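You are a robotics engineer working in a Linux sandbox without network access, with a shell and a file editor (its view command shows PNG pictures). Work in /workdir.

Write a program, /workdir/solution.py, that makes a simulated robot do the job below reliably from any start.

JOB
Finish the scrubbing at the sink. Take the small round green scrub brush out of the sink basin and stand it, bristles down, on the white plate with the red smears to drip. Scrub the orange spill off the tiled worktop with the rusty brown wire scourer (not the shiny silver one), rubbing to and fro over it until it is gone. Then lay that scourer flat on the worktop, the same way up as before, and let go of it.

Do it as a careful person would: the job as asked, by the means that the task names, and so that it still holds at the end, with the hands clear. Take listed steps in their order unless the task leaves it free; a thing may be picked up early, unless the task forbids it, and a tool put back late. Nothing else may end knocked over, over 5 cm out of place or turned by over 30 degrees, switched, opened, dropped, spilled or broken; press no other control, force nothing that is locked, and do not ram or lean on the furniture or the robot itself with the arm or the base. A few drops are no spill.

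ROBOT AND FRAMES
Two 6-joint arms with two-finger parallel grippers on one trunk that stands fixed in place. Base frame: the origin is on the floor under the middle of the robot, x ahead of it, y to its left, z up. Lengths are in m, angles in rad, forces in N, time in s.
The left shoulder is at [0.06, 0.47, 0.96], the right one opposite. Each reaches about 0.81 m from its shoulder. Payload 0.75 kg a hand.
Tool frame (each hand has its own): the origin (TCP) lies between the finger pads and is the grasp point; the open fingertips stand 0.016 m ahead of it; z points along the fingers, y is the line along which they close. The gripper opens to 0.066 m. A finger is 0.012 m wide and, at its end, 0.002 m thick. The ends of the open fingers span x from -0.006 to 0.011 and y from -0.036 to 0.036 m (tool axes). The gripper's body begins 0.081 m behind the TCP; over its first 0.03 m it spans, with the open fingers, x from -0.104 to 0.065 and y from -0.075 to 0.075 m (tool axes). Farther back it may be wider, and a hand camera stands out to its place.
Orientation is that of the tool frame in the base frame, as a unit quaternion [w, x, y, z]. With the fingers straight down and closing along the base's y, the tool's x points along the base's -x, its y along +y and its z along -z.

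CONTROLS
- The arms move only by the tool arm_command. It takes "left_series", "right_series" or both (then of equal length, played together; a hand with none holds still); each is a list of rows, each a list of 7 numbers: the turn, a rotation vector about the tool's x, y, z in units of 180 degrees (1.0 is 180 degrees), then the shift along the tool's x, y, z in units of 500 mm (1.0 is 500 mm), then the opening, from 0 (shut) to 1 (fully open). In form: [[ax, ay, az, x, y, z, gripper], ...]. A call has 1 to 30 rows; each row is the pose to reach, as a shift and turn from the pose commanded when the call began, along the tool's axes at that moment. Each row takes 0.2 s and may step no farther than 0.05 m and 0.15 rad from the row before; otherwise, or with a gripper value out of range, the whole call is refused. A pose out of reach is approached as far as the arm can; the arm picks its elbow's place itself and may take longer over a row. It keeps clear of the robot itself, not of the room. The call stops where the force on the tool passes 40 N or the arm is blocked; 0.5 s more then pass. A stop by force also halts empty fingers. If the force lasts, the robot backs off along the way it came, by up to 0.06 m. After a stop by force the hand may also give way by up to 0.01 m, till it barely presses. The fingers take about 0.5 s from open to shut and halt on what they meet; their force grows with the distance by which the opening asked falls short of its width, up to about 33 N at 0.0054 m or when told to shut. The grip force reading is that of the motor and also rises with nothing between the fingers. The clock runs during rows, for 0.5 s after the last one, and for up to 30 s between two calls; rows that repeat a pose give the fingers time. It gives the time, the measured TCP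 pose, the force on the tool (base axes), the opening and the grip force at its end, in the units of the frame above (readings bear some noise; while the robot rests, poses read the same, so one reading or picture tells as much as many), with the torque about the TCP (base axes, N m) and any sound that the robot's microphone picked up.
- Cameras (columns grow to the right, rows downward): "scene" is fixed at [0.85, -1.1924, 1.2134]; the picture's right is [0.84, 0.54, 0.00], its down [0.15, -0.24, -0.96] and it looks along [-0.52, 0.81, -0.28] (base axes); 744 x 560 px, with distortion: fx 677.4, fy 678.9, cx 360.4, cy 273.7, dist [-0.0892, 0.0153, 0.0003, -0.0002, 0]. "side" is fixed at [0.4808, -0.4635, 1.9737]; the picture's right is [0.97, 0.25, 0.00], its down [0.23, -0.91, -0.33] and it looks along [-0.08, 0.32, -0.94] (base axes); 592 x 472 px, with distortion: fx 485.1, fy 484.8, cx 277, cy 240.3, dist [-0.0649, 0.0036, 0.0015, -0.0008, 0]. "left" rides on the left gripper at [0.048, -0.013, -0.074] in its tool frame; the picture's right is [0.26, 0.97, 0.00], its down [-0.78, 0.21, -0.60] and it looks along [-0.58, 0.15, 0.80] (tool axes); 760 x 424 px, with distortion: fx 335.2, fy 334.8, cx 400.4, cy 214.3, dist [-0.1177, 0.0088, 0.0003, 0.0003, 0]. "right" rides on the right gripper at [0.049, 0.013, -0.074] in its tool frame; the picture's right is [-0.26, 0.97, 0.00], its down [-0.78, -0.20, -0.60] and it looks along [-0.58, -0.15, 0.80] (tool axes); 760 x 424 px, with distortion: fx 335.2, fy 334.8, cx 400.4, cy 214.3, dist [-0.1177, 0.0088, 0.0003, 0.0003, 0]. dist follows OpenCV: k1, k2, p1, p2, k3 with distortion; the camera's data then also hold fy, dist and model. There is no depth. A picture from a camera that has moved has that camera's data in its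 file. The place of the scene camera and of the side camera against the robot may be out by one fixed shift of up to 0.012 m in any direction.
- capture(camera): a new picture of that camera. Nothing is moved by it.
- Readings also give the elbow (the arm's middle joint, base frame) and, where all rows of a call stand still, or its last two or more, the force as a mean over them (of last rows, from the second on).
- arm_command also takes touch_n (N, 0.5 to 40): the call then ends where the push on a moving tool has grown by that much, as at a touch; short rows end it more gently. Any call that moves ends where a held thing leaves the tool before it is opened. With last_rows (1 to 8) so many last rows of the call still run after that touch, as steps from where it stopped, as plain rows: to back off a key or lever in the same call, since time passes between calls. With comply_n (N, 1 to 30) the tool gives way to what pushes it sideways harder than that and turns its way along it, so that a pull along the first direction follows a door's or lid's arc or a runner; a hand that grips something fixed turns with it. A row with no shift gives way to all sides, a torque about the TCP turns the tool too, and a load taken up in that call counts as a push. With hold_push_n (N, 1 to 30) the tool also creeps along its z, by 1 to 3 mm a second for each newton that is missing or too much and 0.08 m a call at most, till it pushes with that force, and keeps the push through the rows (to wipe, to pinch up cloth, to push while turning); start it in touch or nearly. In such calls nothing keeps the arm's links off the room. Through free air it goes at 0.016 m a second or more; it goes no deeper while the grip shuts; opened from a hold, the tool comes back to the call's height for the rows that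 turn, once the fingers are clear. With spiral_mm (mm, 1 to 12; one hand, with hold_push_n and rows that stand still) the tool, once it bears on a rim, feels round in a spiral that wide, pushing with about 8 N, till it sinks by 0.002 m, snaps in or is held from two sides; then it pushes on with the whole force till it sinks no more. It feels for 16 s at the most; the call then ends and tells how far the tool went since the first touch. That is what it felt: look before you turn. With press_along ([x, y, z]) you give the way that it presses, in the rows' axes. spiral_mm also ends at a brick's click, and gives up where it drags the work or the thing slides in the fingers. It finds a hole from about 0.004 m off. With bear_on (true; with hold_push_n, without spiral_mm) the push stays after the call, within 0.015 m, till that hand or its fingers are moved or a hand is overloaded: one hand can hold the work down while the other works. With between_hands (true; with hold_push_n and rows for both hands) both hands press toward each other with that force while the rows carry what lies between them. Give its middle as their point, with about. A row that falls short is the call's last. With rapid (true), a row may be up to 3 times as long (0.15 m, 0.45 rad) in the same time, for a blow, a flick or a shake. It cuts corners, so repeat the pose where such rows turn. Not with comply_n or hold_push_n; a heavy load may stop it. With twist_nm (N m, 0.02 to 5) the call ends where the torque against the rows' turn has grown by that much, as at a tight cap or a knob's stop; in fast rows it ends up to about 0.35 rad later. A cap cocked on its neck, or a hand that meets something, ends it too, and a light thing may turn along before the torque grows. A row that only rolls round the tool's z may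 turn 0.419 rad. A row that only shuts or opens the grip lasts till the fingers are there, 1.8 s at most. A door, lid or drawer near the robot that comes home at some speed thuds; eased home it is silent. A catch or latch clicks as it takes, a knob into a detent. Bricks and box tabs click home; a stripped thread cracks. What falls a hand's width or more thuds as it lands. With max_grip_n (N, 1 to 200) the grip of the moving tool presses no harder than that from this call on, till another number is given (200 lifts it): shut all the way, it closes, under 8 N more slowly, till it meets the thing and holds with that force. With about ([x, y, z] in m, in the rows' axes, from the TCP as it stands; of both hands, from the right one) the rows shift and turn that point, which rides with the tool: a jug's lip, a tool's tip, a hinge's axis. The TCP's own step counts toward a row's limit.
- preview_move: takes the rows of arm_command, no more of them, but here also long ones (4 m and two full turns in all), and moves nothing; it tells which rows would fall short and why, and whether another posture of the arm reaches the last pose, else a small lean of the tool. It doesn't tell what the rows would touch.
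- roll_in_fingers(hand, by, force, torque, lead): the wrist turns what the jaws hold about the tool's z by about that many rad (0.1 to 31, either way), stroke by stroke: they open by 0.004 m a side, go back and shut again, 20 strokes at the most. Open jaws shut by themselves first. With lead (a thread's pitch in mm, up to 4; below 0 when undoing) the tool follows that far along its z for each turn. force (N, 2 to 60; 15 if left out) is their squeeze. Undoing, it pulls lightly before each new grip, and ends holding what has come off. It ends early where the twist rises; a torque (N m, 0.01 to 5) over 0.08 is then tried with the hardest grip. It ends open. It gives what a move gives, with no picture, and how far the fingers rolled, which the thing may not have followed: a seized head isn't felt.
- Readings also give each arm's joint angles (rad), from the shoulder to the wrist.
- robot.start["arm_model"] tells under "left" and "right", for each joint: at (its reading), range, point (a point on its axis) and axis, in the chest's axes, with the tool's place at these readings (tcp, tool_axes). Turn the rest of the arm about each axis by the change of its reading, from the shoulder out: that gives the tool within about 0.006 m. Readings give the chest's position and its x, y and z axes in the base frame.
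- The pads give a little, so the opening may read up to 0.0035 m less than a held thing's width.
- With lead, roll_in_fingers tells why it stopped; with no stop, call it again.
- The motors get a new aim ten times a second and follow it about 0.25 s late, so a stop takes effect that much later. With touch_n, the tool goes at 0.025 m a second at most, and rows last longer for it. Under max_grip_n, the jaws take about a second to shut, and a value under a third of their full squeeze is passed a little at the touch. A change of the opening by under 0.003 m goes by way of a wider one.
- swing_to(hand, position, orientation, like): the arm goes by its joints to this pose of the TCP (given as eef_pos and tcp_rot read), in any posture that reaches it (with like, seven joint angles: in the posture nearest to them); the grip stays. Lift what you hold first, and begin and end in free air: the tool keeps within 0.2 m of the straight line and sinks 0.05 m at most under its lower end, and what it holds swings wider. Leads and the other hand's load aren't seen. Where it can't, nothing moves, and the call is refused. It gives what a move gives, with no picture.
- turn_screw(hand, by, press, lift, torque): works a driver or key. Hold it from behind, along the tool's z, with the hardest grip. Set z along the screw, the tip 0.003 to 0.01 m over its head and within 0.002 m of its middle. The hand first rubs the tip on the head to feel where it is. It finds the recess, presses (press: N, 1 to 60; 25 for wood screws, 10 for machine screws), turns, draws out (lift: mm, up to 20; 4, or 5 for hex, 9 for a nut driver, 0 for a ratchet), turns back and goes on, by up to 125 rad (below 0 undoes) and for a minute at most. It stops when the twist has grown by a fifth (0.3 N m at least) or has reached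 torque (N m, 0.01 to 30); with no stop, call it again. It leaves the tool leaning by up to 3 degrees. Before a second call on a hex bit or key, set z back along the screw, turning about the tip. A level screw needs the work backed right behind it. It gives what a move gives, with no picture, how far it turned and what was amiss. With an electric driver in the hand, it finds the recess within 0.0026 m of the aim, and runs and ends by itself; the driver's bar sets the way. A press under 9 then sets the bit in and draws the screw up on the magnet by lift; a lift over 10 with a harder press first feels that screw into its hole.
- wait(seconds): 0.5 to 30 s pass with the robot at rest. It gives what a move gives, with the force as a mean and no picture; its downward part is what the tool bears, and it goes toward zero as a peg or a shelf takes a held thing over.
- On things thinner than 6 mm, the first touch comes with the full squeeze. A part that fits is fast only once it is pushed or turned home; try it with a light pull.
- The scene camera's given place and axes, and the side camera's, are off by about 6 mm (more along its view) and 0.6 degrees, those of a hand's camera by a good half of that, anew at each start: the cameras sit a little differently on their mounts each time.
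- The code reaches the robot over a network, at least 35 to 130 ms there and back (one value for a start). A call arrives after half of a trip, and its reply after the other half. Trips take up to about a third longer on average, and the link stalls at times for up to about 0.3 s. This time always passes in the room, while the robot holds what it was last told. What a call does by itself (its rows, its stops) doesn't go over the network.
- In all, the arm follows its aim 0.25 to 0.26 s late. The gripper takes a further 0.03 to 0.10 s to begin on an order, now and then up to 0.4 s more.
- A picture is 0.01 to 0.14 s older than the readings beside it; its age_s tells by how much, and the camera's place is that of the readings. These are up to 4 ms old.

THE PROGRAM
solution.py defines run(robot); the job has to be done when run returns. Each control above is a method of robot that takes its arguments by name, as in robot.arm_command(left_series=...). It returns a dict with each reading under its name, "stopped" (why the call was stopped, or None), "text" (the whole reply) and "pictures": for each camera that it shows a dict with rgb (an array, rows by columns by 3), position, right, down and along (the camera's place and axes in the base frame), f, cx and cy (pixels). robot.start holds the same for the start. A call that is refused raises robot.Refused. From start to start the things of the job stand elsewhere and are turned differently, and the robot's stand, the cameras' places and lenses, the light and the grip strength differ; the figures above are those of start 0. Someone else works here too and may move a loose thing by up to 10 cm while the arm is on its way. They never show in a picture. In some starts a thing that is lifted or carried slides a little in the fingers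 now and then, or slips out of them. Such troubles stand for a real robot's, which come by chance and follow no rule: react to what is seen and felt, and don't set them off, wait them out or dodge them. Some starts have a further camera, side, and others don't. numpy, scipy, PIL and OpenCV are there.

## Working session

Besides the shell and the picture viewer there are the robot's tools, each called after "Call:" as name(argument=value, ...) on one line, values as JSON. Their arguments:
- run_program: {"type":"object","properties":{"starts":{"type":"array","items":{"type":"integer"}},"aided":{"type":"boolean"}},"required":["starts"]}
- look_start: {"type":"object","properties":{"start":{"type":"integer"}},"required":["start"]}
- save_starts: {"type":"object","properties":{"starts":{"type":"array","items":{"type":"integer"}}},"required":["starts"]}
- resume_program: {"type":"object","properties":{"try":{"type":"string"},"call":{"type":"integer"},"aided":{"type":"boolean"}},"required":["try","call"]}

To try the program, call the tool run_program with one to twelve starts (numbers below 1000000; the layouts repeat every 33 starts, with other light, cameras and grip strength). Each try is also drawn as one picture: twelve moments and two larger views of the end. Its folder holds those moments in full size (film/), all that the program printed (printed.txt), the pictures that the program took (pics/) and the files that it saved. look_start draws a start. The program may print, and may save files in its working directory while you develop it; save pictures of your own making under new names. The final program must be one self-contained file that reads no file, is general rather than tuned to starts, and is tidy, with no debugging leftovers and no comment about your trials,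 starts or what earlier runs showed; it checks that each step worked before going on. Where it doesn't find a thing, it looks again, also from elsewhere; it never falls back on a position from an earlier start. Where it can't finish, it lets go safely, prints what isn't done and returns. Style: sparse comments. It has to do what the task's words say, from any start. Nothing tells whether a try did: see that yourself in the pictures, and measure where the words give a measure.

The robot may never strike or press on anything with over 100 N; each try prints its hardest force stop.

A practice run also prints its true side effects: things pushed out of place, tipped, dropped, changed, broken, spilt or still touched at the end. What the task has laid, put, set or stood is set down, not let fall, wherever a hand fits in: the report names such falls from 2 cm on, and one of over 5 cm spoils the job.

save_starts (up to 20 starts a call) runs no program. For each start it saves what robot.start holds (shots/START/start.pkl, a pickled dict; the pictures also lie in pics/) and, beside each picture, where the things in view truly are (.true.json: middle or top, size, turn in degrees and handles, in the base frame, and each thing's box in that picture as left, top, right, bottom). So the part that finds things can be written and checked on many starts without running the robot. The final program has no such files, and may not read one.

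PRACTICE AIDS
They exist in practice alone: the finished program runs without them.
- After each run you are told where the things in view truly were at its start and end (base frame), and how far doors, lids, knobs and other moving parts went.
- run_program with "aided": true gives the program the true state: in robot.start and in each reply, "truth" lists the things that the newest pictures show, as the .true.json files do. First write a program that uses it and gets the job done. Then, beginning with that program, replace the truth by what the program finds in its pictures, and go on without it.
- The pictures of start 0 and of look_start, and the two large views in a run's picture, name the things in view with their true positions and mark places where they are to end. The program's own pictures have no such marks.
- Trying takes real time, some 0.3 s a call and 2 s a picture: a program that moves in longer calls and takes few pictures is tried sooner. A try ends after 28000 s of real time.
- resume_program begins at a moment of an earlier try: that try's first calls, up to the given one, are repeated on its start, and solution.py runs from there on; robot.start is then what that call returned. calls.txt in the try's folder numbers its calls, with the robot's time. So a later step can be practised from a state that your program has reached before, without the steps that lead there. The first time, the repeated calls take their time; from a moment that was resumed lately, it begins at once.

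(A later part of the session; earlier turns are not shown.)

```bash
cd /workdir; cat src/00_head.py src/10_view.py src/15_blobs.py src/20_arm.py
```

```text
"""Stand the scrub brush on the plate, scrub the spill away and lay the scourer down."""
import itertools

import cv2
import numpy as np
from scipy.optimize import least_squares
from scipy.spatial.transform import Rotation

UP = np.array([0.0, 0.0, 1.0])
FINGERS_DOWN = np.diag([-1.0, 1.0, -1.0])

# The robot.
UPPER_ARM, FOREARM, HAND = 0.306, 0.3, 0.2
WRIST_REACH = 0.59
SHOULDER_DRAG = 0.026
FULL_OPENING = 0.066
OPEN, SHUT = 1.0, 0.0
FINGERTIP = 0.016
PAD = np.array([0.003, 0.0, 0.0])
TIP = np.array([0.004, 0.0, FINGERTIP])
EYE = np.array([0.0485, -0.013, -0.074])
TIP_CORNERS = np.array([[0.009, -0.0338, FINGERTIP], [0.009, 0.0338, FINGERTIP]])
HAND_SPHERES = np.array(
    [[x, y, -0.096, 0.016] for x in (-0.02, 0.02) for y in (-0.06, 0.0, 0.06)]
    + [[0.0, -0.045, -0.06, 0.022], [0.0, 0.045, -0.06, 0.022], [0.05, 0.0, -0.08, 0.018],
       [-0.082, 0.0, -0.112, 0.03], [0.0, 0.0, -0.14, 0.03], [0.0, 0.0, -0.2, 0.028]])

CARRY_Z = 0.985
ROAM_Z = 1.02
STOP_TILT, ASIDE_TILT = 0.95, 0.45
STOP_GAP = 0.055
GRIP_LEVEL = 0.0055
PLATE_GAP = 0.018
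SCOURER_SQUEEZE, FULL_SQUEEZE = 20, 200
EDGE_MARGIN = 0.028

# The furniture's sizes; those of the sink count from its near left corner.
WORKTOP_Z = 0.903
RIM_Z = 0.915
BASIN_Z = 0.696
BASIN_MIDDLE = np.array([0.24, -0.33])
BASIN_HALF = np.array([0.193, 0.28])
SPOUT = np.array([0.268, -0.335, 1.155])
LEDGE = np.array([0.034, -0.038])
FRONT_EDGE = -0.14
FRONT_STEP = np.array([-0.05, 0.095])

# The things' sizes; outlines are (height, radius).
BRUSH_HALF = np.array([0.0325, 0.029])
BRUSH_GRIP_HEIGHT = 0.028
BRUSH_CAP = [(0.031, 0.985), (0.034, 0.98), (0.038, 0.95), (0.042, 0.895), (0.049, 0.765), (0.0525, 0.62), (0.054, 0.2)]
BRUSH_BAND = [(0.02, 1.0), (0.0308, 1.0)]
PLATE_RADIUS = 0.0993
PLATE_HEIGHT = 0.02
WELL_Z = WORKTOP_Z + 0.005
SCOURER_RADIUS, DENTED_RADIUS = 0.037, 0.031
SCOURER_Z = WORKTOP_Z + 0.0175
SPECK = 0.006 ** 2


class Failed(Exception):
    """A step could not be done."""


def turn(vector):
    return Rotation.from_rotvec(vector).as_matrix()


def turn_of(matrix):
    return Rotation.from_matrix(matrix).as_rotvec()


def attitude(yaw, tilt=0.0, lean=0.0):
    """Tool axes: fingers down, tilted forward about the closing line, which itself slopes by lean."""
    angles = np.stack(np.broadcast_arrays(yaw, lean, np.negative(tilt)), -1)
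    return Rotation.from_euler('ZXY', angles.reshape(-1, 3)).as_matrix().reshape(angles.shape + (3,)) @ FINGERS_DOWN


def at_height(point, z):
    return np.array([point[0], point[1], z])


def unit(vector):
    return vector / np.maximum(np.linalg.norm(vector, axis=-1, keepdims=True), 1e-9)


def heading(angle):
    return np.stack([np.cos(angle), np.sin(angle)], -1)


def level(angle):
    return np.stack([np.cos(angle), np.sin(angle), np.zeros_like(angle)], -1)


def apart(a, b):
    return np.linalg.norm(np.asarray(a)[..., :2] - np.asarray(b)[..., :2], axis=-1)


def box_distance(points, middle, half, radius):
    """Signed distance from a rounded rectangle, negative inside."""
    beyond = np.abs(points[..., :2] - middle) - half + radius
    return np.linalg.norm(np.maximum(beyond, 0), axis=-1) + np.minimum(beyond.max(-1), 0) - radius


def lathe(outline, count=48):
    ring = heading(np.linspace(0, 2 * np.pi, count, endpoint=False))
    return np.concatenate([np.c_[ring * radius, np.full(count, z)] for z, radius in outline])
class View:
    """A picture with its camera."""

    def __init__(self, picture):
        self.rgb = np.ascontiguousarray(picture['rgb'])
        self.position = np.array(picture['position'], float)
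        self.axes = np.array([picture['right'], picture['down'], picture['along']], float)
        self.focal = np.array([picture['f'], picture.get('fy', picture['f'])], float)
        self.centre = np.array([picture['cx'], picture['cy']], float)
        self.dist = np.array(picture.get('dist', np.zeros(5)), float)
        self.hidden = np.ones(self.rgb.shape[:2], bool)
        self.hidden[1:-1, 1:-1] = False
        # The camera may truly be turned about the pivot by some slack (rad).
        self.pivot, self.slack = self.position, 0.015

    def local(self, points):
        return (np.asarray(points, float) - self.position) @ self.axes.T

    def project(self, points):
        local = self.local(points)
        x, y = np.moveaxis(local[..., :2] / np.maximum(local[..., 2:], 1e-6), -1, 0)
        k1, k2, p1, p2, k3 = self.dist
        r2 = x * x + y * y
        gain = 1 + r2 * (k1 + r2 * (k2 + r2 * k3))
        bent = np.stack([x * gain + 2 * p1 * x * y + p2 * (r2 + 2 * x * x),
                         y * gain + 2 * p2 * x * y + p1 * (r2 + 2 * y * y)], -1)
        return np.where(r2[..., None] < 3.6, bent * self.focal + self.centre, -1e4)

    def straighten(self, pixels):
        matrix = np.array([[self.focal[0], 0, self.centre[0]], [0, self.focal[1], self.centre[1]], [0, 0, 1]])
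        pixels = np.asarray(pixels, float).reshape(-1, 1, 2)
        return cv2.undistortPointsIter(pixels, matrix, self.dist, None, None, (3, 30, 1e-6))[:, 0]

    def rays(self, pixels):
        flat = self.straighten(pixels)
        return unit(np.c_[flat, np.ones(len(flat))] @ self.axes)

    def on_plane(self, pixels, z):
        rays = self.rays(pixels)
        return self.position + rays * ((z - self.position[2]) / np.minimum(rays[:, 2:], -1e-3))

    def sample(self, image, points):
        """The image's values at a grid of points."""
        pixels = self.project(points).astype(np.float32)
        return cv2.remap(image.astype(np.float32), pixels[..., 0], pixels[..., 1], cv2.INTER_LINEAR)

    def behind(self, centres, radii):
        """The part of the picture that these spheres hide."""
        mask = np.zeros(self.hidden.shape, np.uint8)
        for pixel, depth, radius in zip(self.project(centres), self.local(centres)[:, 2], radii):
            if depth > 0.05:
                cv2.circle(mask, pixel.astype(int).tolist(), int(self.focal[0] * radius / depth), 1, -1)
        return mask > 0

    def correct(self, rotation):
        self.axes = self.axes @ turn(rotation).T
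        self.position = self.pivot + turn(rotation) @ (self.position - self.pivot)

    def square_up(self):
        """Correct the camera's turn by the room's edges, which run along the base's axes; None if too few."""
        grey = cv2.GaussianBlur(cv2.cvtColor(self.rgb, cv2.COLOR_RGB2GRAY), (0, 0), 0.8)
        lines = cv2.createLineSegmentDetector(scale=0.7, quant=1.2).detect(grey)[0]
        ends = np.zeros((0, 2, 2)) if lines is None else lines.reshape(-1, 2, 2)
        lengths = np.linalg.norm(ends[:, 0] - ends[:, 1], axis=1)
        columns, rows = np.clip(ends.mean(1), 0, np.subtract(grey.shape[::-1], 1)).astype(int).T
        usable = (lengths > 18) & ~morph(self.hidden, cv2.MORPH_DILATE, 10)[rows, columns]
        if usable.sum() < 12:
            return None
        normals, lengths = unit(np.cross(self.rays(ends[usable, 0]), self.rays(ends[usable, 1]))), lengths[usable]

        def misfit(rotation):
            return np.abs(normals @ np.swapaxes(turn(rotation), -1, -2)).min(-1) / (0.006 + 0.5 / lengths)

        trials = np.array(list(itertools.product(np.linspace(-3, 3, 13) * self.slack, repeat=3)))
        support = np.exp(-0.5 * misfit(trials) ** 2) @ lengths / 40 - 0.5 * ((trials / self.slack) ** 2).sum(1)
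        if support.max() < 8:
            return None
        rotation = least_squares(lambda x: np.r_[1.5 * np.tanh(misfit(x) / 1.5), x / self.slack],
                                 trials[np.argmax(support)]).x
        self.correct(rotation)
        return rotation

def disc(radius):
    size = 2 * max(int(round(radius)), 1) + 1
    return cv2.getStructuringElement(cv2.MORPH_ELLIPSE, (size, size))


def morph(mask, operation, radius):
    return cv2.morphologyEx(mask.astype(np.uint8), operation, disc(radius)) > 0


def blur(image, sigma):
    return cv2.GaussianBlur(image.astype(np.float32), (0, 0), sigma)


def blobs(mask, least_area, most=12):
    """The mask's connected parts, largest first."""
    _, labels, stats, _ = cv2.connectedComponentsWithStats(mask.astype(np.uint8))
    order = 1 + np.argsort(-stats[1:, cv2.CC_STAT_AREA])[:most]
    return [labels == label for label in order if stats[label, cv2.CC_STAT_AREA] >= least_area]


def outline_of(blob):
    return max(cv2.findContours(blob.astype(np.uint8), cv2.RETR_EXTERNAL, cv2.CHAIN_APPROX_NONE)[0], key=len)[:, 0]


class Silhouette:
    """The part of a blob's edge that is in plain sight, to be compared in pixels with a model's points."""

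    NORMALS = heading(np.linspace(0, 2 * np.pi, 144, endpoint=False))

    def __init__(self, view, blob):
        self.view = view
        free, edge = ~morph(view.hidden, cv2.MORPH_DILATE, 5), outline_of(blob)
        hull = cv2.convexHull(edge)[:, 0]
        extents = view.straighten(hull) @ self.NORMALS.T * view.focal[0]
        self.seen = free[hull[:, 1], hull[:, 0]][extents.argmax(0)]
        self.extents = extents.max(0) + 0.5
        self.edge = edge[free[edge[:, 1], edge[:, 0]]][::len(edge) // 48 + 1]
        self.spans = view.straighten(np.r_[self.edge, hull])[:len(self.edge)] @ self.NORMALS.T * view.focal[0]
        self.ray = unit(np.r_[2 * self.extents @ self.NORMALS / len(self.NORMALS), view.focal[0]] @ view.axes)
        self.half_angle = np.arccos(np.clip(view.rays(hull) @ view.rays(hull).T, -1, 1)).max() / 2
        self.noise = 0.8 + 0.015 * self.half_angle * view.focal[0]

    def extents_of(self, points):
        local = self.view.local(points)
        return (local[:, :2] / np.maximum(local[:, 2:], 1e-3) @ self.NORMALS.T).max(0) * self.view.focal[0]

    def hull_misfit(self, points):
        return (self.extents_of(points) - self.extents)[self.seen][::3] / self.noise

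    def beyond(self, points):
        """How far each point of the edge lies outside the model's hull."""
        return (self.spans - self.extents_of(points)).max(1) / self.noise
def find_tip_corners(view, position, axes):
    """Pixels of the open fingertips' corners, or None where they don't stand out."""
    bright = cv2.GaussianBlur(view.rgb.max(-1).astype(np.float32), (0, 0), 0.7)
    corners, half, zoom = [], 36, 3
    for corner in TIP_CORNERS:
        u, v = view.project(position + axes @ (corner - [0.005, 0, 0])).astype(int) - half
        patch = cv2.resize(bright[v:v + 2 * half, u:u + 2 * half], None, fx=zoom, fy=zoom,
                           interpolation=cv2.INTER_CUBIC)
        dark, light = np.percentile(patch, [3, 70])
        fingers = blobs(patch < dark + 0.4 * (light - dark), 100)
        if light < 1.6 * dark + 15 or not fingers:
            return None
        pixels = (cv2.convexHull(outline_of(fingers[0]))[:, 0] + 0.5) / zoom - 0.5 + [u, v]
        rays = view.rays(pixels) @ axes
        eye = (view.position - position) @ axes
        points = eye + rays * (FINGERTIP - eye[2]) / rays[:, 2:]
        pixel = pixels[np.argmax(points[:, 0] - 0.6 * np.sign(corner[1]) * points[:, 1])]
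        if np.abs(pixel - [u + half, v + half]).max() > half - 2:
            return None
        corners.append(pixel)
    return np.array(corners)


def camera_shift(view, position, axes):
    """How far a hand's camera sits from its given place (tool axes), told by the fingertips."""
    corners = find_tip_corners(view, position, axes)
    if corners is None:
        return None
    fit = least_squares(lambda shift: np.r_[
        (view.project(position + (TIP_CORNERS - shift) @ axes.T) - corners).ravel(), shift / 0.004],
        np.zeros(3), x_scale=0.001)
    return fit.x if fit.cost < 12 else None


def finger_mask(view, position, axes, width):
    """The part of a hand camera's picture that the fingers cover."""
    mask = np.zeros(view.hidden.shape, np.uint8)
    tip = np.array([[0.009, 0.0008, 0.016], [0.009, 0.003, 0.016], [-0.001, 0.003, 0.016], [-0.001, 0.0008, 0.016]])
    root = np.array([[0.019, 0.003, -0.05], [0.027, 0.036, -0.05], [-0.02, 0.036, -0.05], [-0.02, 0.003, -0.05]])
    finger = np.concatenate([tip + (root - tip) * along for along in np.linspace(0, 1.4, 29)])
    for sign in (-1, 1):
        points = (finger + [0, width / 2, 0]) * [1, sign, 1]
        pixels = view.project(position + points @ axes.T)
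        cv2.fillConvexPoly(mask, cv2.convexHull(pixels[pixels[:, 0] > -1e3].astype(np.int32)), 1)
    return mask > 0


class Arm:
    """One arm, moved by poses in the base frame."""

    def __init__(self, robot, side):
        self.robot, self.side = robot, side
        self.reading = robot.start
        self.outward = 1 if side == 'left' else -1
        self.shoulder = np.array(robot.start['arm_model'][side]['point'][1]) + robot.start['chest position']
        self.aim, self.commanded_axes, self.lift = self.position, self.read_axes, 0.0
        self.opening, self.wedged = OPEN, False
        self.camera_shifts, self.skews = [], []
        self.calibrate(View(robot.start['pictures'][side]))

    @property
    def position(self):
        return np.array(self.reading[self.side + '_eef_pos'])

    @property
    def read_axes(self):
        return Rotation.from_quat(np.roll(self.reading[self.side + '_tcp_rot'], -1)).as_matrix()

    @property
    def axes(self):
        return turn(self.skew(self.position)) @ self.read_axes

    @property
    def aim_axes(self):
        return turn(self.skew(self.aim)) @ self.commanded_axes

    @property
    def width(self):
        return self.reading[self.side + '_grip_width']

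    def bearing(self, point):
        return np.arctan2(point[1] - self.shoulder[1], point[0] - self.shoulder[0])

    def swivel(self, position, axes):
        """The hand's yaw, counted from the arm's own plane."""
        return np.angle((axes[..., 1, 1] - 1j * axes[..., 0, 1]) / np.exp(1j * self.bearing(position)))

    def skew(self, position):
        """The hand's true turn against its readings, which stays the same in the arm's own plane."""
        roll, pitch, yaw = np.median(self.skews, axis=0) if self.skews else np.zeros(3)
        across = unit(np.cross(UP, position - self.shoulder))
        return roll * np.cross(across, UP) + pitch * across + yaw * UP

    def posture(self, position, axes):
        """Elbow, wrist and whether the pose is well within reach; also for arrays of poses."""
        fingers = unit(axes[..., 2] - np.cross(self.skew(position), axes[..., 2]))
        wrist = position - HAND * fingers
        span = wrist - self.shoulder
        length = np.linalg.norm(span, axis=-1, keepdims=True)
        across = unit(np.cross(UP, span))
        along = (length ** 2 + UPPER_ARM ** 2 - FOREARM ** 2) / (2 * length)
        rise = np.sqrt(np.maximum(UPPER_ARM ** 2 - along ** 2, 0))
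        elbow = self.shoulder + (along * span + rise * np.cross(span, across)) / length
        forearm = unit(wrist - elbow)
        bend = np.arccos(np.clip((forearm * fingers).sum(-1), -1, 1))
        hinge = unit(np.cross(forearm, fingers))
        reached = ((length[..., 0] < WRIST_REACH) & (apart(wrist, self.shoulder) > 0.14)
                   & (bend > 0.2) & (bend < 2.1)
                   & ((hinge * across).sum(-1) > -0.1) & ((hinge * axes[..., 1]).sum(-1) > -0.8))
        return elbow, wrist, reached

    def reaches(self, position, axes):
        return self.posture(position, axes)[2]

    def upright(self, position, yaw):
        """Tool axes with the fingers as nearly straight down as the reach allows."""
        hinge = np.cross(np.r_[heading(self.bearing(position)), 0], UP)
        axes = turn(hinge * np.arange(0, 0.6, 0.015)[:, None]) @ attitude(yaw)
        reached = self.reaches(position, axes)
        return axes[np.argmax(reached) if reached.any() else -1]

    def clearance(self, position, axes, distance):
        """Least gap between the hand or forearm and the room, whose distance function is given."""
        elbow, wrist, _ = self.posture(position, axes)
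        hand = position[..., None, :] + np.einsum('...ij,kj->...ki', axes, HAND_SPHERES[:, :3])
        along = np.linspace(0.05, 1, 14)
        forearm = wrist[..., None, :] + (elbow - wrist)[..., None, :] * along[:, None]
        return np.minimum((distance(hand) - HAND_SPHERES[:, 3]).min(-1),
                          (distance(forearm) - np.where(along < 0.4, 0.025, 0.017)).min(-1))

    def look(self):
        return self.calibrate(View(self.robot.capture(camera=self.side)['pictures'][self.side]))

    def calibrate(self, view):
        position, axes = self.position, self.read_axes
        wide_open = self.width > FULL_OPENING - 0.0008
        shift = camera_shift(view, position, axes) if wide_open and len(self.camera_shifts) < 7 else None
        if shift is not None:
            self.camera_shifts.append(shift)
        if self.camera_shifts:
            view.position += axes @ np.median(self.camera_shifts, axis=0)
        view.hidden |= finger_mask(view, position, axes, self.width)
        view.pivot, view.slack = position, 0.018 if len(self.skews) > 2 else 0.04
        skew = self.skew(position)
        view.correct(skew)
        rotation = view.square_up() if wide_open and position[2] > CARRY_Z else None
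        if rotation is not None:
            self.skews.append((skew + rotation) @ turn(UP * self.bearing(position)))
        view.slack = 0.018
        return view

    def cover(self, view, position, axes):
        """The part of another camera's picture that this arm and what it holds may hide."""
        elbow, wrist, _ = self.posture(position, axes)
        centres = np.r_[position + HAND_SPHERES[:, :3] @ axes.T, np.linspace(wrist, elbow, 12),
                        [position - 0.035 * axes[:, 2], position + 0.01 * axes[:, 0]]]
        return view.behind(centres, np.r_[HAND_SPHERES[:, 3] + 0.012, np.full(12, 0.03), 0.045, 0.05])

    def lifted(self, position, axes, lift):
        swing = turn(lift * unit(np.cross(position - self.shoulder, UP)))
        return self.shoulder + swing @ (position - self.shoulder), swing @ axes

    def lifts(self, poses):
        """By what angle to lead the shoulder, which drags while it rises."""
        elbows = np.array([self.posture(*pose)[0] - self.shoulder for pose in [(self.aim, self.aim_axes), *poses]])
        slopes = np.arctan2(elbows[:, 2], (elbows * level(self.bearing(np.array([self.aim] + [p for p, _ in poses]).T))).sum(1))
        return list(itertools.accumulate(np.diff(slopes), lambda lift, rise: np.clip(lift + 2 * rise, 0, SHOULDER_DRAG),
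                                         initial=self.lift))[1:]

    def play(self, poses, then=None, **options):
        """One row for each pose, then maybe a new opening. Returns why it ended early, or None."""
        for first in range(0, len(poses), 30):
            lifts = self.lifts(poses[first:first + 30])
            part = [(position, turn(-self.skew(position)) @ axes) for position, axes in poses[first:first + 30]]
            origin, frame = self.lifted(self.aim, self.commanded_axes, self.lift)
            orders = [self.lifted(*pose, lift) for pose, lift in zip(part, lifts)]
            rows = [np.r_[turn_of(frame.T @ axes) / np.pi, (position - origin) @ frame / 0.5, self.opening].tolist()
                    for position, axes in orders]
            if then is not None and first + 30 >= len(poses):
                self.opening = rows[-1][-1] = then
            try:
                self.reading = self.robot.arm_command(**{self.side + '_series': rows}, **options)
            except self.robot.Refused as refusal:
                raise Failed(f'a move of the {self.side} arm was refused: {refusal}') from refusal
            why = self.reading['stopped'] or ('out of reach' if 'out of reach' in self.reading['text'] else None)
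            if why is None:
                (self.aim, self.commanded_axes), self.lift = part[-1], lifts[-1]
                continue
            if "row's line" in why:
                way = unit(orders[-1][0] - origin)
                self.aim, self.commanded_axes = origin + way * (way @ (self.position - origin)), orders[-1][1]
            else:
                self.aim, self.commanded_axes = self.position, self.read_axes
            self.lift = 0.0
            return why
        return None

    def poses(self, waypoints, step):
        """Straight lines from the aim through (position, axes) waypoints, kept within the arm's length."""
        poses, start, start_axes = [], self.aim, self.aim_axes
        for position, axes in waypoints:
            rotation = turn_of(axes @ start_axes.T)
            count = int(np.ceil(max(np.linalg.norm(position - start) / step, np.linalg.norm(rotation) / 0.11) - 1e-6))
            for share in np.linspace(0, 1, count + 1)[1:]:
                between, between_axes = start + (position - start) * share, turn(rotation * share) @ start_axes
                span = self.posture(between, between_axes)[1] - self.shoulder
                poses.append((between - unit(span) * max(np.linalg.norm(span) - 0.6, 0), between_axes))
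            start, start_axes = position, axes
        return poses or [(start, start_axes)]

    def through(self, waypoints, step=0.03, rest=0, **options):
        poses = self.poses(waypoints, step)
        return self.play(poses + poses[-1:] * rest, **options)

    def move(self, position, axes=None, **options):
        return self.through([(position, self.aim_axes if axes is None else axes)], **options)

    def shift(self, offset, **options):
        return self.move(self.aim + offset, **options)

    def jaws(self, opening, **options):
        return self.move(self.aim, then=opening, **options)

    def settle(self, position, axes, tolerance=0.0015, **options):
        """Bring the measured pose, which the soft joints leave off the aim, to the one asked."""
        for _ in range(3):
            error = position - self.position
            if np.linalg.norm(error) < tolerance:
                break
            why = self.move(self.aim + error, axes @ self.axes.T @ self.aim_axes, step=0.015, **options)
            if why:
                return why
        return None

    def travel(self, position, axes, room, height):
        """Up to the height, across and down; drawn in or straightened where the room or the reach needs it."""
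        def above(point, frame):
            frames = frame, attitude(self.bearing(point) + self.swivel(point, frame), 0.1)
            return [(at_height(point[:2] - inward * heading(self.bearing(point)), max(point[2], height)), frame)
                    for frame in frames for inward in (0, 0.04, 0.08, 0.12)]

        def route(first, last):
            yaws = [self.bearing(point) + self.swivel(point, frame) for point, frame in (first, last)]
            unwind = [((first[0] + last[0]) / 2, attitude(np.mean(yaws)))] if np.ptp(yaws) > 2.4 else []
            return [first, *unwind, last, (position, axes)]

        def cost(first, last):
            places, frames = map(np.array, zip(*self.poses(route(first, last), 0.02)))
            gap = np.minimum(self.clearance(places, frames, room), room(places) - 0.02)
            turning = np.linalg.norm(first[1] - self.aim_axes) + np.linalg.norm(last[1] - axes)
            return ((0.2 + (np.maximum(0.035 - gap, 0) / 0.01) ** 2 + 1.0 * ~self.reaches(places, frames)).sum()
                    + 2 * (turning > 0.01))

        for step in (0.03 if self.opening == OPEN else 0.018, 0.012):
            firsts, lasts = above(self.aim, self.aim_axes), above(position, axes)
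            last = min(lasts, key=lambda last: cost(firsts[0], last))
            first = min(firsts, key=lambda first: cost(first, last))
            last = min(lasts, key=lambda last: cost(first, last))
            why = self.through(route(first, last), step)
            if why is None or np.linalg.norm(self.position - position) < 0.02:
                return
            if 'left the tool' in why:
                raise Failed(f'the {self.side} hand lost what it held')
        raise Failed(f'the {self.side} arm stopped on its way: {why}')

    def viewpoint(self, point, distance, room, lowest, slant):
        """A pose from which the camera sees the point between the fingers, slant off their line."""
        swivel, tilt, scale = (values.ravel() for values in np.meshgrid(
            np.arange(-1.5, 1.51, 0.15), np.arange(-0.6, 0.81, 0.1), np.arange(0.7, 2.01, 0.1)))
        axes = attitude(self.bearing(point) + swivel, tilt)
        eye = EYE * [1, self.outward, 1]
        sight = axes @ np.r_[-np.sin(slant) * unit(eye[:2]), np.cos(slant)]
        position = point - sight * distance * scale[:, None] - axes @ eye
        gap = self.clearance(position, axes, room)
        over_rim = point - sight * max(RIM_Z - point[2], 0) / -np.minimum(sight[:, 2:], -0.1)
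        if point[2] < WORKTOP_Z - 0.05:
            gap = np.minimum(gap, room(over_rim) + 0.01)
        cost = (swivel ** 2 + ((tilt + 0.1) / 0.6) ** 2 + (np.log(scale) / 0.3) ** 2
                + (np.maximum(0.05 - gap, 0) / 0.01) ** 2)
        cost[~self.reaches(position, axes) | (position[:, 2] < lowest)] = np.inf
        best = np.argmin(cost)
        if cost[best] > 20:
            raise Failed(f'the {self.side} hand has no view of the place')
        return position[best], axes[best]

    def touch_down(self, expected):
        """Lower the hand till it no longer follows; True if that is near the expected height of the TCP."""
        missed = 0.0
        while (height := self.position[2]) > expected - 0.02:
            step = np.clip(0.5 * (height - expected), 0.004, 0.02)
            why = self.shift(-step * UP, step=0.005)
            sunk = height - self.position[2]
            missed = 0.0 if sunk > 0.6 * step else missed + step - sunk
            near = self.position[2] < expected + 0.012
            if why or missed > (0.006 if near else 0.025):
                return near
        return False
```

```bash
cd /workdir; cat src/30_brush.py src/31_white.py src/32_scourer.py src/33_spill.py src/40_plan.py
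```

```text
def green_blobs(view):
    red, green, blue = np.moveaxis(blur(view.rgb, 0.8), -1, 0)
    excess = green - np.maximum(red, blue)
    found = []
    for core in blobs(morph((excess > 0.17 * green + 4) & (green > 1.5 * blue), cv2.MORPH_OPEN, 1), 40):
        level = 0.4 * np.median(excess[core])
        found += blobs(morph(core, cv2.MORPH_DILATE, 3) & (excess > level), 30, most=1)
    return found


class Brush:
    """The brush's pose, fitted to the outline of its green cap; it stands, or is tipped by about that angle."""

    CAP, BAND = (lathe(outline) * [*BRUSH_HALF, 1] - UP * BRUSH_GRIP_HEIGHT for outline in (BRUSH_CAP, BRUSH_BAND))

    def __init__(self, silhouette, guess, floor, tipped):
        view = silhouette.view
        doubt = (0.008 + view.slack * apart(guess, view.pivot)) * (0.5 if tipped else 1)

        def axes(state):
            return turn([state[4], state[5], 0]) @ turn(UP * state[3]) @ turn([tipped + state[6], 0, 0])

        def outline(middle, frame):
            cap, band = (points @ frame.T + middle for points in (self.CAP, self.BAND))
            if not tipped:
                return silhouette.hull_misfit(cap)
            band_in_front = (view.position - middle) @ frame[:, 2] < self.CAP[0, 2]
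            edge = np.maximum(silhouette.beyond(cap), -silhouette.beyond(band) if band_in_front else -np.inf)
            return 0.7 * (edge + 0.5 / silhouette.noise)

        def misfit(state):
            return np.r_[outline(state[:3], axes(state)), (state[2] - floor - BRUSH_GRIP_HEIGHT) / doubt,
                         state[4:6] / view.slack, state[6] / (0.2 if tipped else 0.01)]

        def fitted(yaw):
            state = np.r_[guess, yaw, 0, 0, 0]
            state[:3] -= 0.012 * axes(state)[:, 2]
            return least_squares(misfit, state, x_scale=[0.01] * 3 + [1] + [0.1] * 3, loss='soft_l1', max_nfev=25)

        fit = min(map(fitted, np.arange(0, 6 if tipped else 3, np.pi / 3)), key=lambda fit: fit.cost)
        self.middle, self.yaw, self.axes = fit.x[:3], fit.x[3], axes(fit.x)
        self.axis, self.upright, self.floor = self.axes[:, 2], not tipped, floor
        self.misfit = np.sqrt(2 * fit.cost / len(fit.fun))
        self.share = silhouette.seen.mean()


def find_brush(view, floors):
    candidates = []
    for blob, floor in itertools.product(green_blobs(view), floors):
        silhouette = Silhouette(view, blob)
        distance = (floor + 0.036 - view.position[2]) / min(silhouette.ray[2], -0.01)
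        size = distance * np.sin(silhouette.half_angle) / BRUSH_HALF.mean()
        if 0.5 < size < 1.4 and distance < 0.55 and silhouette.seen.mean() > 0.35:
            candidates.append((silhouette, view.position + distance * silhouette.ray, floor))
    fits = [Brush(*candidate, 0) for candidate in candidates]
    if all(fit.misfit > 0.45 for fit in fits):
        fits += [Brush(*candidate, tipped) for candidate in candidates for tipped in (1.85, 2.8)
                 if len(candidate[0].edge) > 20]
    return min((fit for fit in fits if fit.misfit < 0.9), default=None,
               key=lambda fit: (fit.misfit + 0.1 * (1 - fit.axis[2])) / fit.share)
def grid(middle, half, cell, z):
    """Points of a level square."""
    steps = np.arange(-half, half + cell / 2, cell)
    x, y = np.meshgrid(middle[0] + steps, middle[1] + steps, indexing='ij')
    return np.stack([x, y, np.full_like(x, z)], -1)


def logs(view):
    return np.log(blur(view.rgb, 0.8) + 8)


class WhiteEdge:
    """The level outline of a white thing, as points with outward normals."""

    def __init__(self, points, normals, z, inner, reach, possible):
        self.points, self.normals = np.c_[points, np.full(len(points), z)], np.c_[normals, np.zeros(len(points))]
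        self.inner = np.c_[inner, np.full(len(inner), z)]
        self.reach, self.possible = reach, possible

    def search(self, view, whiteness, guess):
        """The place near the guess where the outline best parts white from darker."""
        band = 0.013
        places = grid(guess, self.reach, 0.008, 0).reshape(-1, 1, 3)
        within = view.sample(whiteness, places + self.points - band * self.normals)
        without = view.sample(whiteness, places + self.points + band * self.normals)
        inner = view.sample(whiteness, places + self.inner)
        steps = np.where((within > 0) & (without > 0), np.clip((within - without) / 0.12 - 0.3, -1, 1), 0)
        dark = np.where(inner > 0, np.clip((np.nanpercentile(whiteness, 98) - inner - 0.15) / 0.3, 0, 1), 0)
        return places[np.argmax(steps.mean(1) - dark.mean(1) + self.possible(places[:, 0])), 0]

    def locate(self, view, guess):
        """Its place (x, y) and the share of its outline that was seen there."""
        offsets = np.linspace(-0.024, 0.024, 49)
        whiteness = logs(view).min(-1)
        whiteness[morph(view.hidden, cv2.MORPH_DILATE, 4)] = np.nan
        for blob in green_blobs(view):
            whiteness[morph(blob, cv2.MORPH_DILATE, min(0.3 * np.sqrt(blob.sum()), 25))] = np.nan
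        state, share = np.r_[self.search(view, whiteness, guess)[:2], np.zeros(4)], 0.0

        def apparent(state):
            true = self.points + [state[0], state[1], state[2]]
            return view.pivot + (true - view.pivot) @ turn(state[3:]).T

        for spread in (0.02, 0.01, 0.005):
            points = apparent(state)
            profile = view.sample(whiteness, points[:, None] + self.normals[:, None] * offsets[:, None])
            profile[profile < 2] = np.nan
            drop = np.nan_to_num(profile[:, :-4] - profile[:, 4:])
            pick = np.argmax(np.sqrt(np.maximum(drop, 0)) * np.exp(-0.5 * (offsets[2:-2] / spread) ** 2), axis=1)
            seen = drop[np.arange(len(pick)), pick] > 0.06
            if seen.sum() < 8:
                return state[:2], 0.0
            edge = points + self.normals * offsets[2:-2][pick, None]
            fit = least_squares(lambda s: np.r_[((apparent(s) - edge) * self.normals).sum(1)[seen] / 0.002,
                                                s[2] / 0.003, s[3:] / view.slack * 1.5],
                                state, loss='cauchy', f_scale=1.5, x_scale=0.01)
            state, share = fit.x, (np.abs(fit.fun[:-4]) < 1.5).sum() / len(points)
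        return state[:2], share


def plate_edge(sink):
    ring = heading(np.linspace(0, 2 * np.pi, 60, endpoint=False))
    return WhiteEdge(ring * PLATE_RADIUS, ring, WORKTOP_Z + PLATE_HEIGHT, np.r_[ring[::4] * 0.075, ring[::8] * 0.04],
                     0.16, lambda places: sink.margin(places) > 0.03)


def sink_edge():
    radius = 0.03
    run, arc = np.arange(radius, 0.3, 0.01)[:, None], heading(np.linspace(np.pi / 2, np.pi, 8))
    points = np.r_[run * [1, 0], arc * radius + [radius, -radius], run * [0, -1]]
    normals = np.r_[np.tile([0, 1], (len(run), 1)), arc, np.tile([-1, 0], (len(run), 1))]
    return WhiteEdge(points, normals, RIM_Z - 0.004, (points - 0.025 * normals)[::3],
                     0.33, lambda places: places[:, 0] > 0.2)
def ring_mean(values, weights, inner, outer):
    """Weighted mean over a ring round each cell, and the share of the ring that has weight."""
    steps = np.arange(-int(outer), int(outer) + 1)
    radius = np.hypot(*np.meshgrid(steps, steps))
    kernel = ((radius >= inner) & (radius <= outer)).astype(np.float32)
    total, share = (cv2.filter2D(np.float32(image), -1, kernel / kernel.sum(), borderType=cv2.BORDER_CONSTANT)
                    for image in (values * weights, weights))
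    return total / np.maximum(share, 0.05), share


class Wire:
    """Where a picture shows dark, wiry, rust-coloured discs of the scourer's size."""

    CELL = 0.003

    def __init__(self, view, points):
        colour, self.shade = logs(view), np.log(view.rgb.mean(-1) + 25)
        self.grain = np.clip(blur(np.abs(blur(self.shade, 0.7) - blur(self.shade, 2.2)), 2) / 0.025 - 0.5, 0, 1)
        self.clear = ~morph(view.hidden, cv2.MORPH_DILATE, 4)
        seen = view.sample(self.clear, points) > 0.99
        layers = [view.sample(image, points) for image in (self.shade, self.grain, colour[..., 0] - colour[..., 2])]
        (self.dark, share), (wiry, _), (rust, _) = (
            ring_mean(layer, seen, 0.012 / self.CELL, 0.033 / self.CELL) for layer in layers)
        (self.light, around), (rough, _) = (
            ring_mean(layer, seen, 0.046 / self.CELL, 0.06 / self.CELL) for layer in layers[:2])
        self.score = (wiry - 0.7 * rough) * np.clip((rust - 0.08) / 0.14, 0, 1) * (share > 0.6) * (around > 0.3)


def find_scourer(view, guess, reach, z=SCOURER_Z):
    """Its middle, seen lying flat from above, or None."""
    points = grid(guess, reach + 0.05, Wire.CELL, z)
    wire = Wire(view, points)
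    score = wire.score * np.clip((wire.light - wire.dark) / 0.45, 0, 1.3) * (apart(points, guess) < reach)
    best = np.unravel_index(np.argmax(score), score.shape)
    if score[best] < 0.45:
        return None
    body = np.minimum(wire.grain, np.clip((wire.light[best] - blur(wire.shade, 1.5)) / 0.3, 0, 1))
    return centre_scourer(view, np.where(wire.clear, body, np.nan), points[best])


def sight_scourer(view, guess):
    """The guess, moved sideways to where a low camera sees the scourer, or None."""
    sight = unit(guess - view.position)
    across = unit(np.cross(UP, sight))
    upward = np.cross(sight, across) * np.hypot(sight[2], 0.5 * apart(sight, UP))
    offsets = grid([0, 0], 0.1, Wire.CELL, 0)
    score = Wire(view, guess + offsets @ [across, upward, sight]).score * (np.abs(offsets).max(-1) < 0.05)
    if score.max() < 0.3:
        return None
    return guess + across * offsets[score > 0.9 * score.max(), 0].mean()


def centre_scourer(view, wire, middle):
    """Refine its middle from where the wire ends along each spoke."""
    spokes, radii = heading(np.linspace(0, 2 * np.pi, 60, endpoint=False)), np.arange(0.026, 0.056, 0.0005)
    for _ in range(2):
        profile = view.sample(wire + 1, middle + np.c_[spokes, np.zeros(60)][:, None] * radii[:, None]) - 1
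        blind = ~(profile >= 0)
        ends = np.cumsum(np.where(blind, 0, profile - 0.5), axis=1).argmax(1)
        usable = ~(blind & (radii < radii[ends, None] + 0.003)).any(1)
        if usable.sum() < 25:
            break
        slant = (middle - view.position)[:2] / (view.position - middle)[2]
        expected = np.hypot(SCOURER_RADIUS, 0.02 * (spokes @ slant))
        fit = least_squares(lambda s: np.r_[(expected + s[2] + spokes @ s[:2] - radii[ends])[usable], s[2]],
                            np.zeros(3), loss='cauchy', f_scale=0.0015)
        middle = middle + [fit.x[0], fit.x[1], 0]
    return middle
def yellow_map(view, points):
    """How yellow the worktop is at a grid of points, and where that was seen."""
    colour = logs(view)
    yellow = view.sample(colour[..., 1] - colour[..., 2], points)
    red = view.sample(colour[..., 0] - colour[..., 1], points)
    seen = view.sample(~morph(view.hidden, cv2.MORPH_DILATE, 4), points) > 0.99
    return np.where(seen, np.minimum(blur(yellow, 0.7), 3 * red), 0), seen


class Spill:
    """The broadest patch of orange on the worktop near the plate."""

    CELL = 0.002

    def __init__(self, view, plate):
        self.first_plate = plate
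        self.points = grid(plate, 0.3, self.CELL, WORKTOP_Z)
        yellow, seen = yellow_map(view, self.points)
        body = cv2.erode(cv2.medianBlur(yellow, 5), disc(0.018 / self.CELL), borderValue=0)
        peak = np.unravel_index(np.argmax(body), body.shape)
        distance = apart(self.points, self.points[peak])
        self.surround = (distance > 0.09) & (distance < 0.16)
        yellow -= np.median(np.r_[0, yellow[seen & self.surround]])
        self.contrast = np.median(yellow[distance < 0.018])
        wet = morph(yellow > 0.5 * self.contrast, cv2.MORPH_OPEN, 1)
        self.dirty = self.ever_dirty = next((blob for blob in blobs(wet, 1) if blob[peak]), distance < 0.018)
        self.middle = self.cells.mean(0)
        self.found = self.contrast > 0.08
        self.whole = seen[self.near(self.dirty, 0.006)].all()

    @property
    def cells(self):
        return self.points[self.dirty][:, :2]

    @property
    def gone(self):
        return self.dirty.sum() * self.CELL ** 2 < SPECK

    def near(self, mask, distance):
        return morph(mask, cv2.MORPH_DILATE, distance / self.CELL)

    def gap(self, plate):
        return apart(self.cells, plate).min(initial=1) - PLATE_RADIUS

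    def review(self, view, plate):
        """Update what is in sight, which is returned; the spill may have been thinned or pushed aside."""
        yellow, seen = yellow_map(view, self.points)
        yellow -= np.median(np.r_[0, yellow[seen & self.surround]])
        pale, strong = (morph(yellow > share * self.contrast, cv2.MORPH_OPEN, 1) for share in (0.3, 0.48))
        seen &= apart(self.points, plate) > PLATE_RADIUS
        wet = (pale & self.near(self.dirty, 0.01)) | (strong & self.near(self.ever_dirty, 0.025))
        self.dirty = np.where(seen, wet, self.dirty)
        self.ever_dirty = self.ever_dirty | self.dirty
        return seen
class Sink:
    """The sink with its tap and the worktop round it."""

    def __init__(self, corner):
        self.corner = np.array(corner[:2])
        self.spout = SPOUT + at_height(corner, 0)
        self.ledge = at_height(self.corner + LEDGE, RIM_Z)

    def inside(self, points):
        """How far inside the basin's walls."""
        taper = 0.015 * np.clip((RIM_Z - points[..., 2]) / (RIM_Z - BASIN_Z), 0, 1)
        return -box_distance(points, self.corner + BASIN_MIDDLE, BASIN_HALF, 0.06) - taper

    def margin(self, places):
        """How far places on the worktop lie from its front edge and from a strip along the sink."""
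        x, y = np.moveaxis(places[..., :2] - self.corner, -1, 0)
        step = np.hypot(np.maximum(x - FRONT_STEP[0], 0), np.maximum(y - FRONT_STEP[1], 0))
        return np.minimum(np.minimum(x - FRONT_EDGE, y - 0.025), step)

    def distance(self, points):
        inside, above = self.inside(points), points[..., 2] - RIM_Z
        walls = np.hypot(np.maximum(inside, 0), np.maximum(above, 0)) + np.minimum(np.maximum(inside, above), 0)
        arch = np.clip(points, self.spout, self.spout + [0.22, 0, 0.2])
        stem = np.clip(points, self.spout + [0.21, -0.12, -0.25], self.spout + [0.22, 0, 0])
        tap = np.minimum(np.linalg.norm(points - arch, axis=-1), np.linalg.norm(points - stem, axis=-1)) - 0.03
        return np.minimum(np.minimum(walls, tap), points[..., 2] - BASIN_Z)


def rightings(brush, axes):
    """The tool's axes, turned so as to stand the brush up; one that is upside down is first laid on its side."""
    if brush.axis[2] < -0.7:
        return [turn(sign * 1.45 * axes[:, 1]) @ axes for sign in (1, -1)]
    if brush.upright:
        return [axes]
    hinge = unit(np.cross(brush.axis, UP))
    return [turn(hinge * (np.arccos(brush.axis[2]) - short)) @ axes for short in (0.1, 0.3, 0.5)]


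def plan_brush_grip(arm, sink, brush, goal):
    """The best (cost, tool axes at the brush, tool axes at the goal) to take the brush there."""
    swivel, tilt, lean = (np.radians(values.ravel()) for values in np.meshgrid(
        np.arange(-135, 136, 5), np.arange(-45, 56, 5), np.arange(-15, 16, 5)))
    axes = attitude(arm.bearing(brush.middle) + swivel, tilt, lean)
    stations = [brush.middle - back * axes[..., 2] for back in (0.0, 0.06)]
    gap = np.min([arm.clearance(station, axes, sink.distance) for station in stations], axis=0)
    reached = np.all([arm.reaches(station, axes) for station in stations], axis=0)
    closing = axes[..., 1] @ (turn(UP * brush.yaw) if brush.upright else brush.axes)
    width = 2 * np.linalg.norm(unit(closing[:, :2]) * BRUSH_HALF, axis=1)
    cost = ((width - 2 * BRUSH_HALF[1]) / 0.001 + (np.hypot(lean, closing[:, 2]) / 0.18) ** 2 + (swivel / 1.6) ** 2
            + (np.maximum(0.035 - gap, 0) / 0.011) ** 2 + ((tilt - 0.3) / 0.55) ** 2)
    picks = np.flatnonzero(reached & (gap > -0.002) & (np.abs(closing[:, 2]) < (0.27 if brush.upright else 0.06)))
    grip, turns = goal + UP * BRUSH_GRIP_HEIGHT, turn(UP * np.radians(np.arange(0, 360, 5))[:, None])
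    for pick in picks[np.argsort(cost[picks])]:
        for ends in (turns @ righted for righted in rightings(brush, axes[pick])):
            ends = ends[arm.reaches(grip, ends) & arm.reaches(grip + 0.03 * UP, ends)
                        & (arm.clearance(grip, ends, sink.distance) > (0.02 if goal[2] < WORKTOP_Z else 0.0))]
            if len(ends):
                return cost[pick], axes[pick], ends[np.argmin(np.abs(arm.swivel(grip, ends)))]
    return np.inf, None, None


def plan_meeting(holder, helper, sink, plate, near):
    """A place for the scourer that both hands reach from opposite sides, and the heading from helper to holder."""
    places = grid(plate - [0.15, 0], 0.3, 0.01, SCOURER_Z).reshape(-1, 3)
    places = places[(sink.margin(places) > 0.05) & (apart(places, plate) > PLATE_RADIUS + 0.055), None]
    swivels = np.arange(-0.6, 0.61, 0.1)
    yaws = helper.bearing(places.T).T + swivels
    stop, aside, back = attitude(yaws, STOP_TILT), attitude(yaws, -ASIDE_TILT), level(yaws)
    tips, gripped = places - STOP_GAP * back, places - 0.03 * back
    reached = (holder.reaches(places + 0.045 * back + 0.04 * UP, attitude(yaws))
               & holder.reaches(gripped, attitude(yaws)) & holder.reaches(gripped - 0.06 * aside[..., 2], aside)
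               & helper.reaches(tips - stop @ TIP, stop) & helper.reaches(gripped - stop @ TIP, stop))
    stretch = np.linalg.norm(helper.posture(gripped - stop @ TIP, stop)[1] - helper.shoulder, axis=-1)
    margin = np.minimum(sink.margin(places), sink.margin(gripped))
    gap = np.minimum(apart(places + 0.03 * back, plate), apart(places - 0.04 * back, plate)) - PLATE_RADIUS
    cost = (apart(places, near) / 0.05 + ((swivels + 0.15 * holder.outward) / 0.5) ** 2
            + (np.maximum(0.08 - margin, 0) / 0.01) ** 2 + (np.maximum(stretch - 0.55, 0) / 0.02) ** 2
            + (np.maximum(0.075 - gap, 0) / 0.01) ** 2)
    best = np.unravel_index(np.argmin(np.where(reached, cost, np.inf)), cost.shape)
    if not reached[best]:
        raise Failed('there is no place for the scourer that both hands reach')
    return places[best[0], 0], yaws[best]


def plan_push(arms, start, goal, standoff, keep_off, blind=False):
    """The arm, its yaw and the way back from the thing, to push it along with the open fingers."""
    course = np.arctan2(*(start - goal)[1::-1])
    options = []
    for arm, aside, flip in itertools.product(arms, np.arange(-0.7, 0.71, 0.1), (0, np.pi)):
        back, yaw = level(course + aside), course + aside + flip
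        ends = [at_height(end, WORKTOP_Z + 0.04) + standoff * back for end in (start, goal)]
        attitudes = [arm.upright(end, yaw) for end in ends]
        if all(arm.reaches(end, axes) for end, axes in zip(ends, attitudes)):
            slope = max(apart(axes[:, 2], UP) for axes in attitudes)
            crowding = sum(max(PLATE_RADIUS + 0.06 - apart(end, place), 0) for end in ends for place in keep_off)
            awkward = abs(arm.swivel(ends[0], attitudes[0])) / 10 if blind else flip
            options.append(((aside / 0.5) ** 2 + awkward + (slope / 0.15) ** 2 + crowding / 0.005, arm, yaw, back))
    if not options:
        raise Failed('neither hand can get behind the thing')
    return min(options, key=lambda option: option[0])[1:]


def skirt(places, centre, radius):
    """The places, moved out of the circle where needed."""
    return centre + unit(places - centre) * np.maximum(apart(places, centre), radius)[..., None]


def plan_lanes(arm, cells, sink, plates, gap, lead):
    """The TCP's lanes, lead beyond the scourer's. They curve round the shoulder, so that the arm keeps its height."""
    radii, angles = apart(cells, arm.shoulder), arm.bearing(cells.T)
    inset = min(0.008, np.ptp(radii) / 2 - 0.015)
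    for radius in np.linspace(radii.min() + inset, radii.max() - inset, max(int(np.ptp(radii) / 0.024) + 2, 3)):
        lane = angles[np.abs(radii - radius) < 0.018]
        if len(lane):
            middle, half = (lane.min() + lane.max()) / 2, max(np.ptp(lane) / 2, 0.035 / radius)
            spokes = heading(middle + np.linspace(half, -half, 60) * np.sign(middle - arm.bearing(plates[0])))
            arc = arm.shoulder[:2] + (radius + lead) * spokes
            gaps = apart(arc - lead * spokes, np.array(plates)[:, None]).min(0) - PLATE_RADIUS
            arc = arc[(sink.margin(arc) > EDGE_MARGIN) & (gaps > gap)]
            if len(arc) > 5:
                arc = max(np.split(arc, 1 + np.flatnonzero(apart(arc[1:], arc[:-1]) > 0.01)), key=len)
                yield arc[np.linspace(0, len(arc) - 1, int(apart(arc[0], arc[-1]) / 0.027) + 2).astype(int)]


def plan_aside(arm, view, points, sink, plate):
    """A safe place on the worktop where the arm hides the fewest of the points from the other hand's view."""
    def cost(place):
        cover = arm.cover(view, place, attitude(arm.bearing(place)))
        return view.sample(morph(cover, cv2.MORPH_DILATE, 6), points[None]).mean() + 0.1 * apart(place, arm.position)

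    places = grid(plate - [0.25, 0], 0.15, 0.015, SCOURER_Z).reshape(-1, 3)
    return min(places[(sink.margin(places) > 0.038) & (apart(places, plate) > PLATE_RADIUS + 0.045)
                      & (apart(places, view.pivot) > 0.16) & arm.reaches(places, attitude(arm.bearing(places.T)))],
               key=cost, default=arm.position)
```

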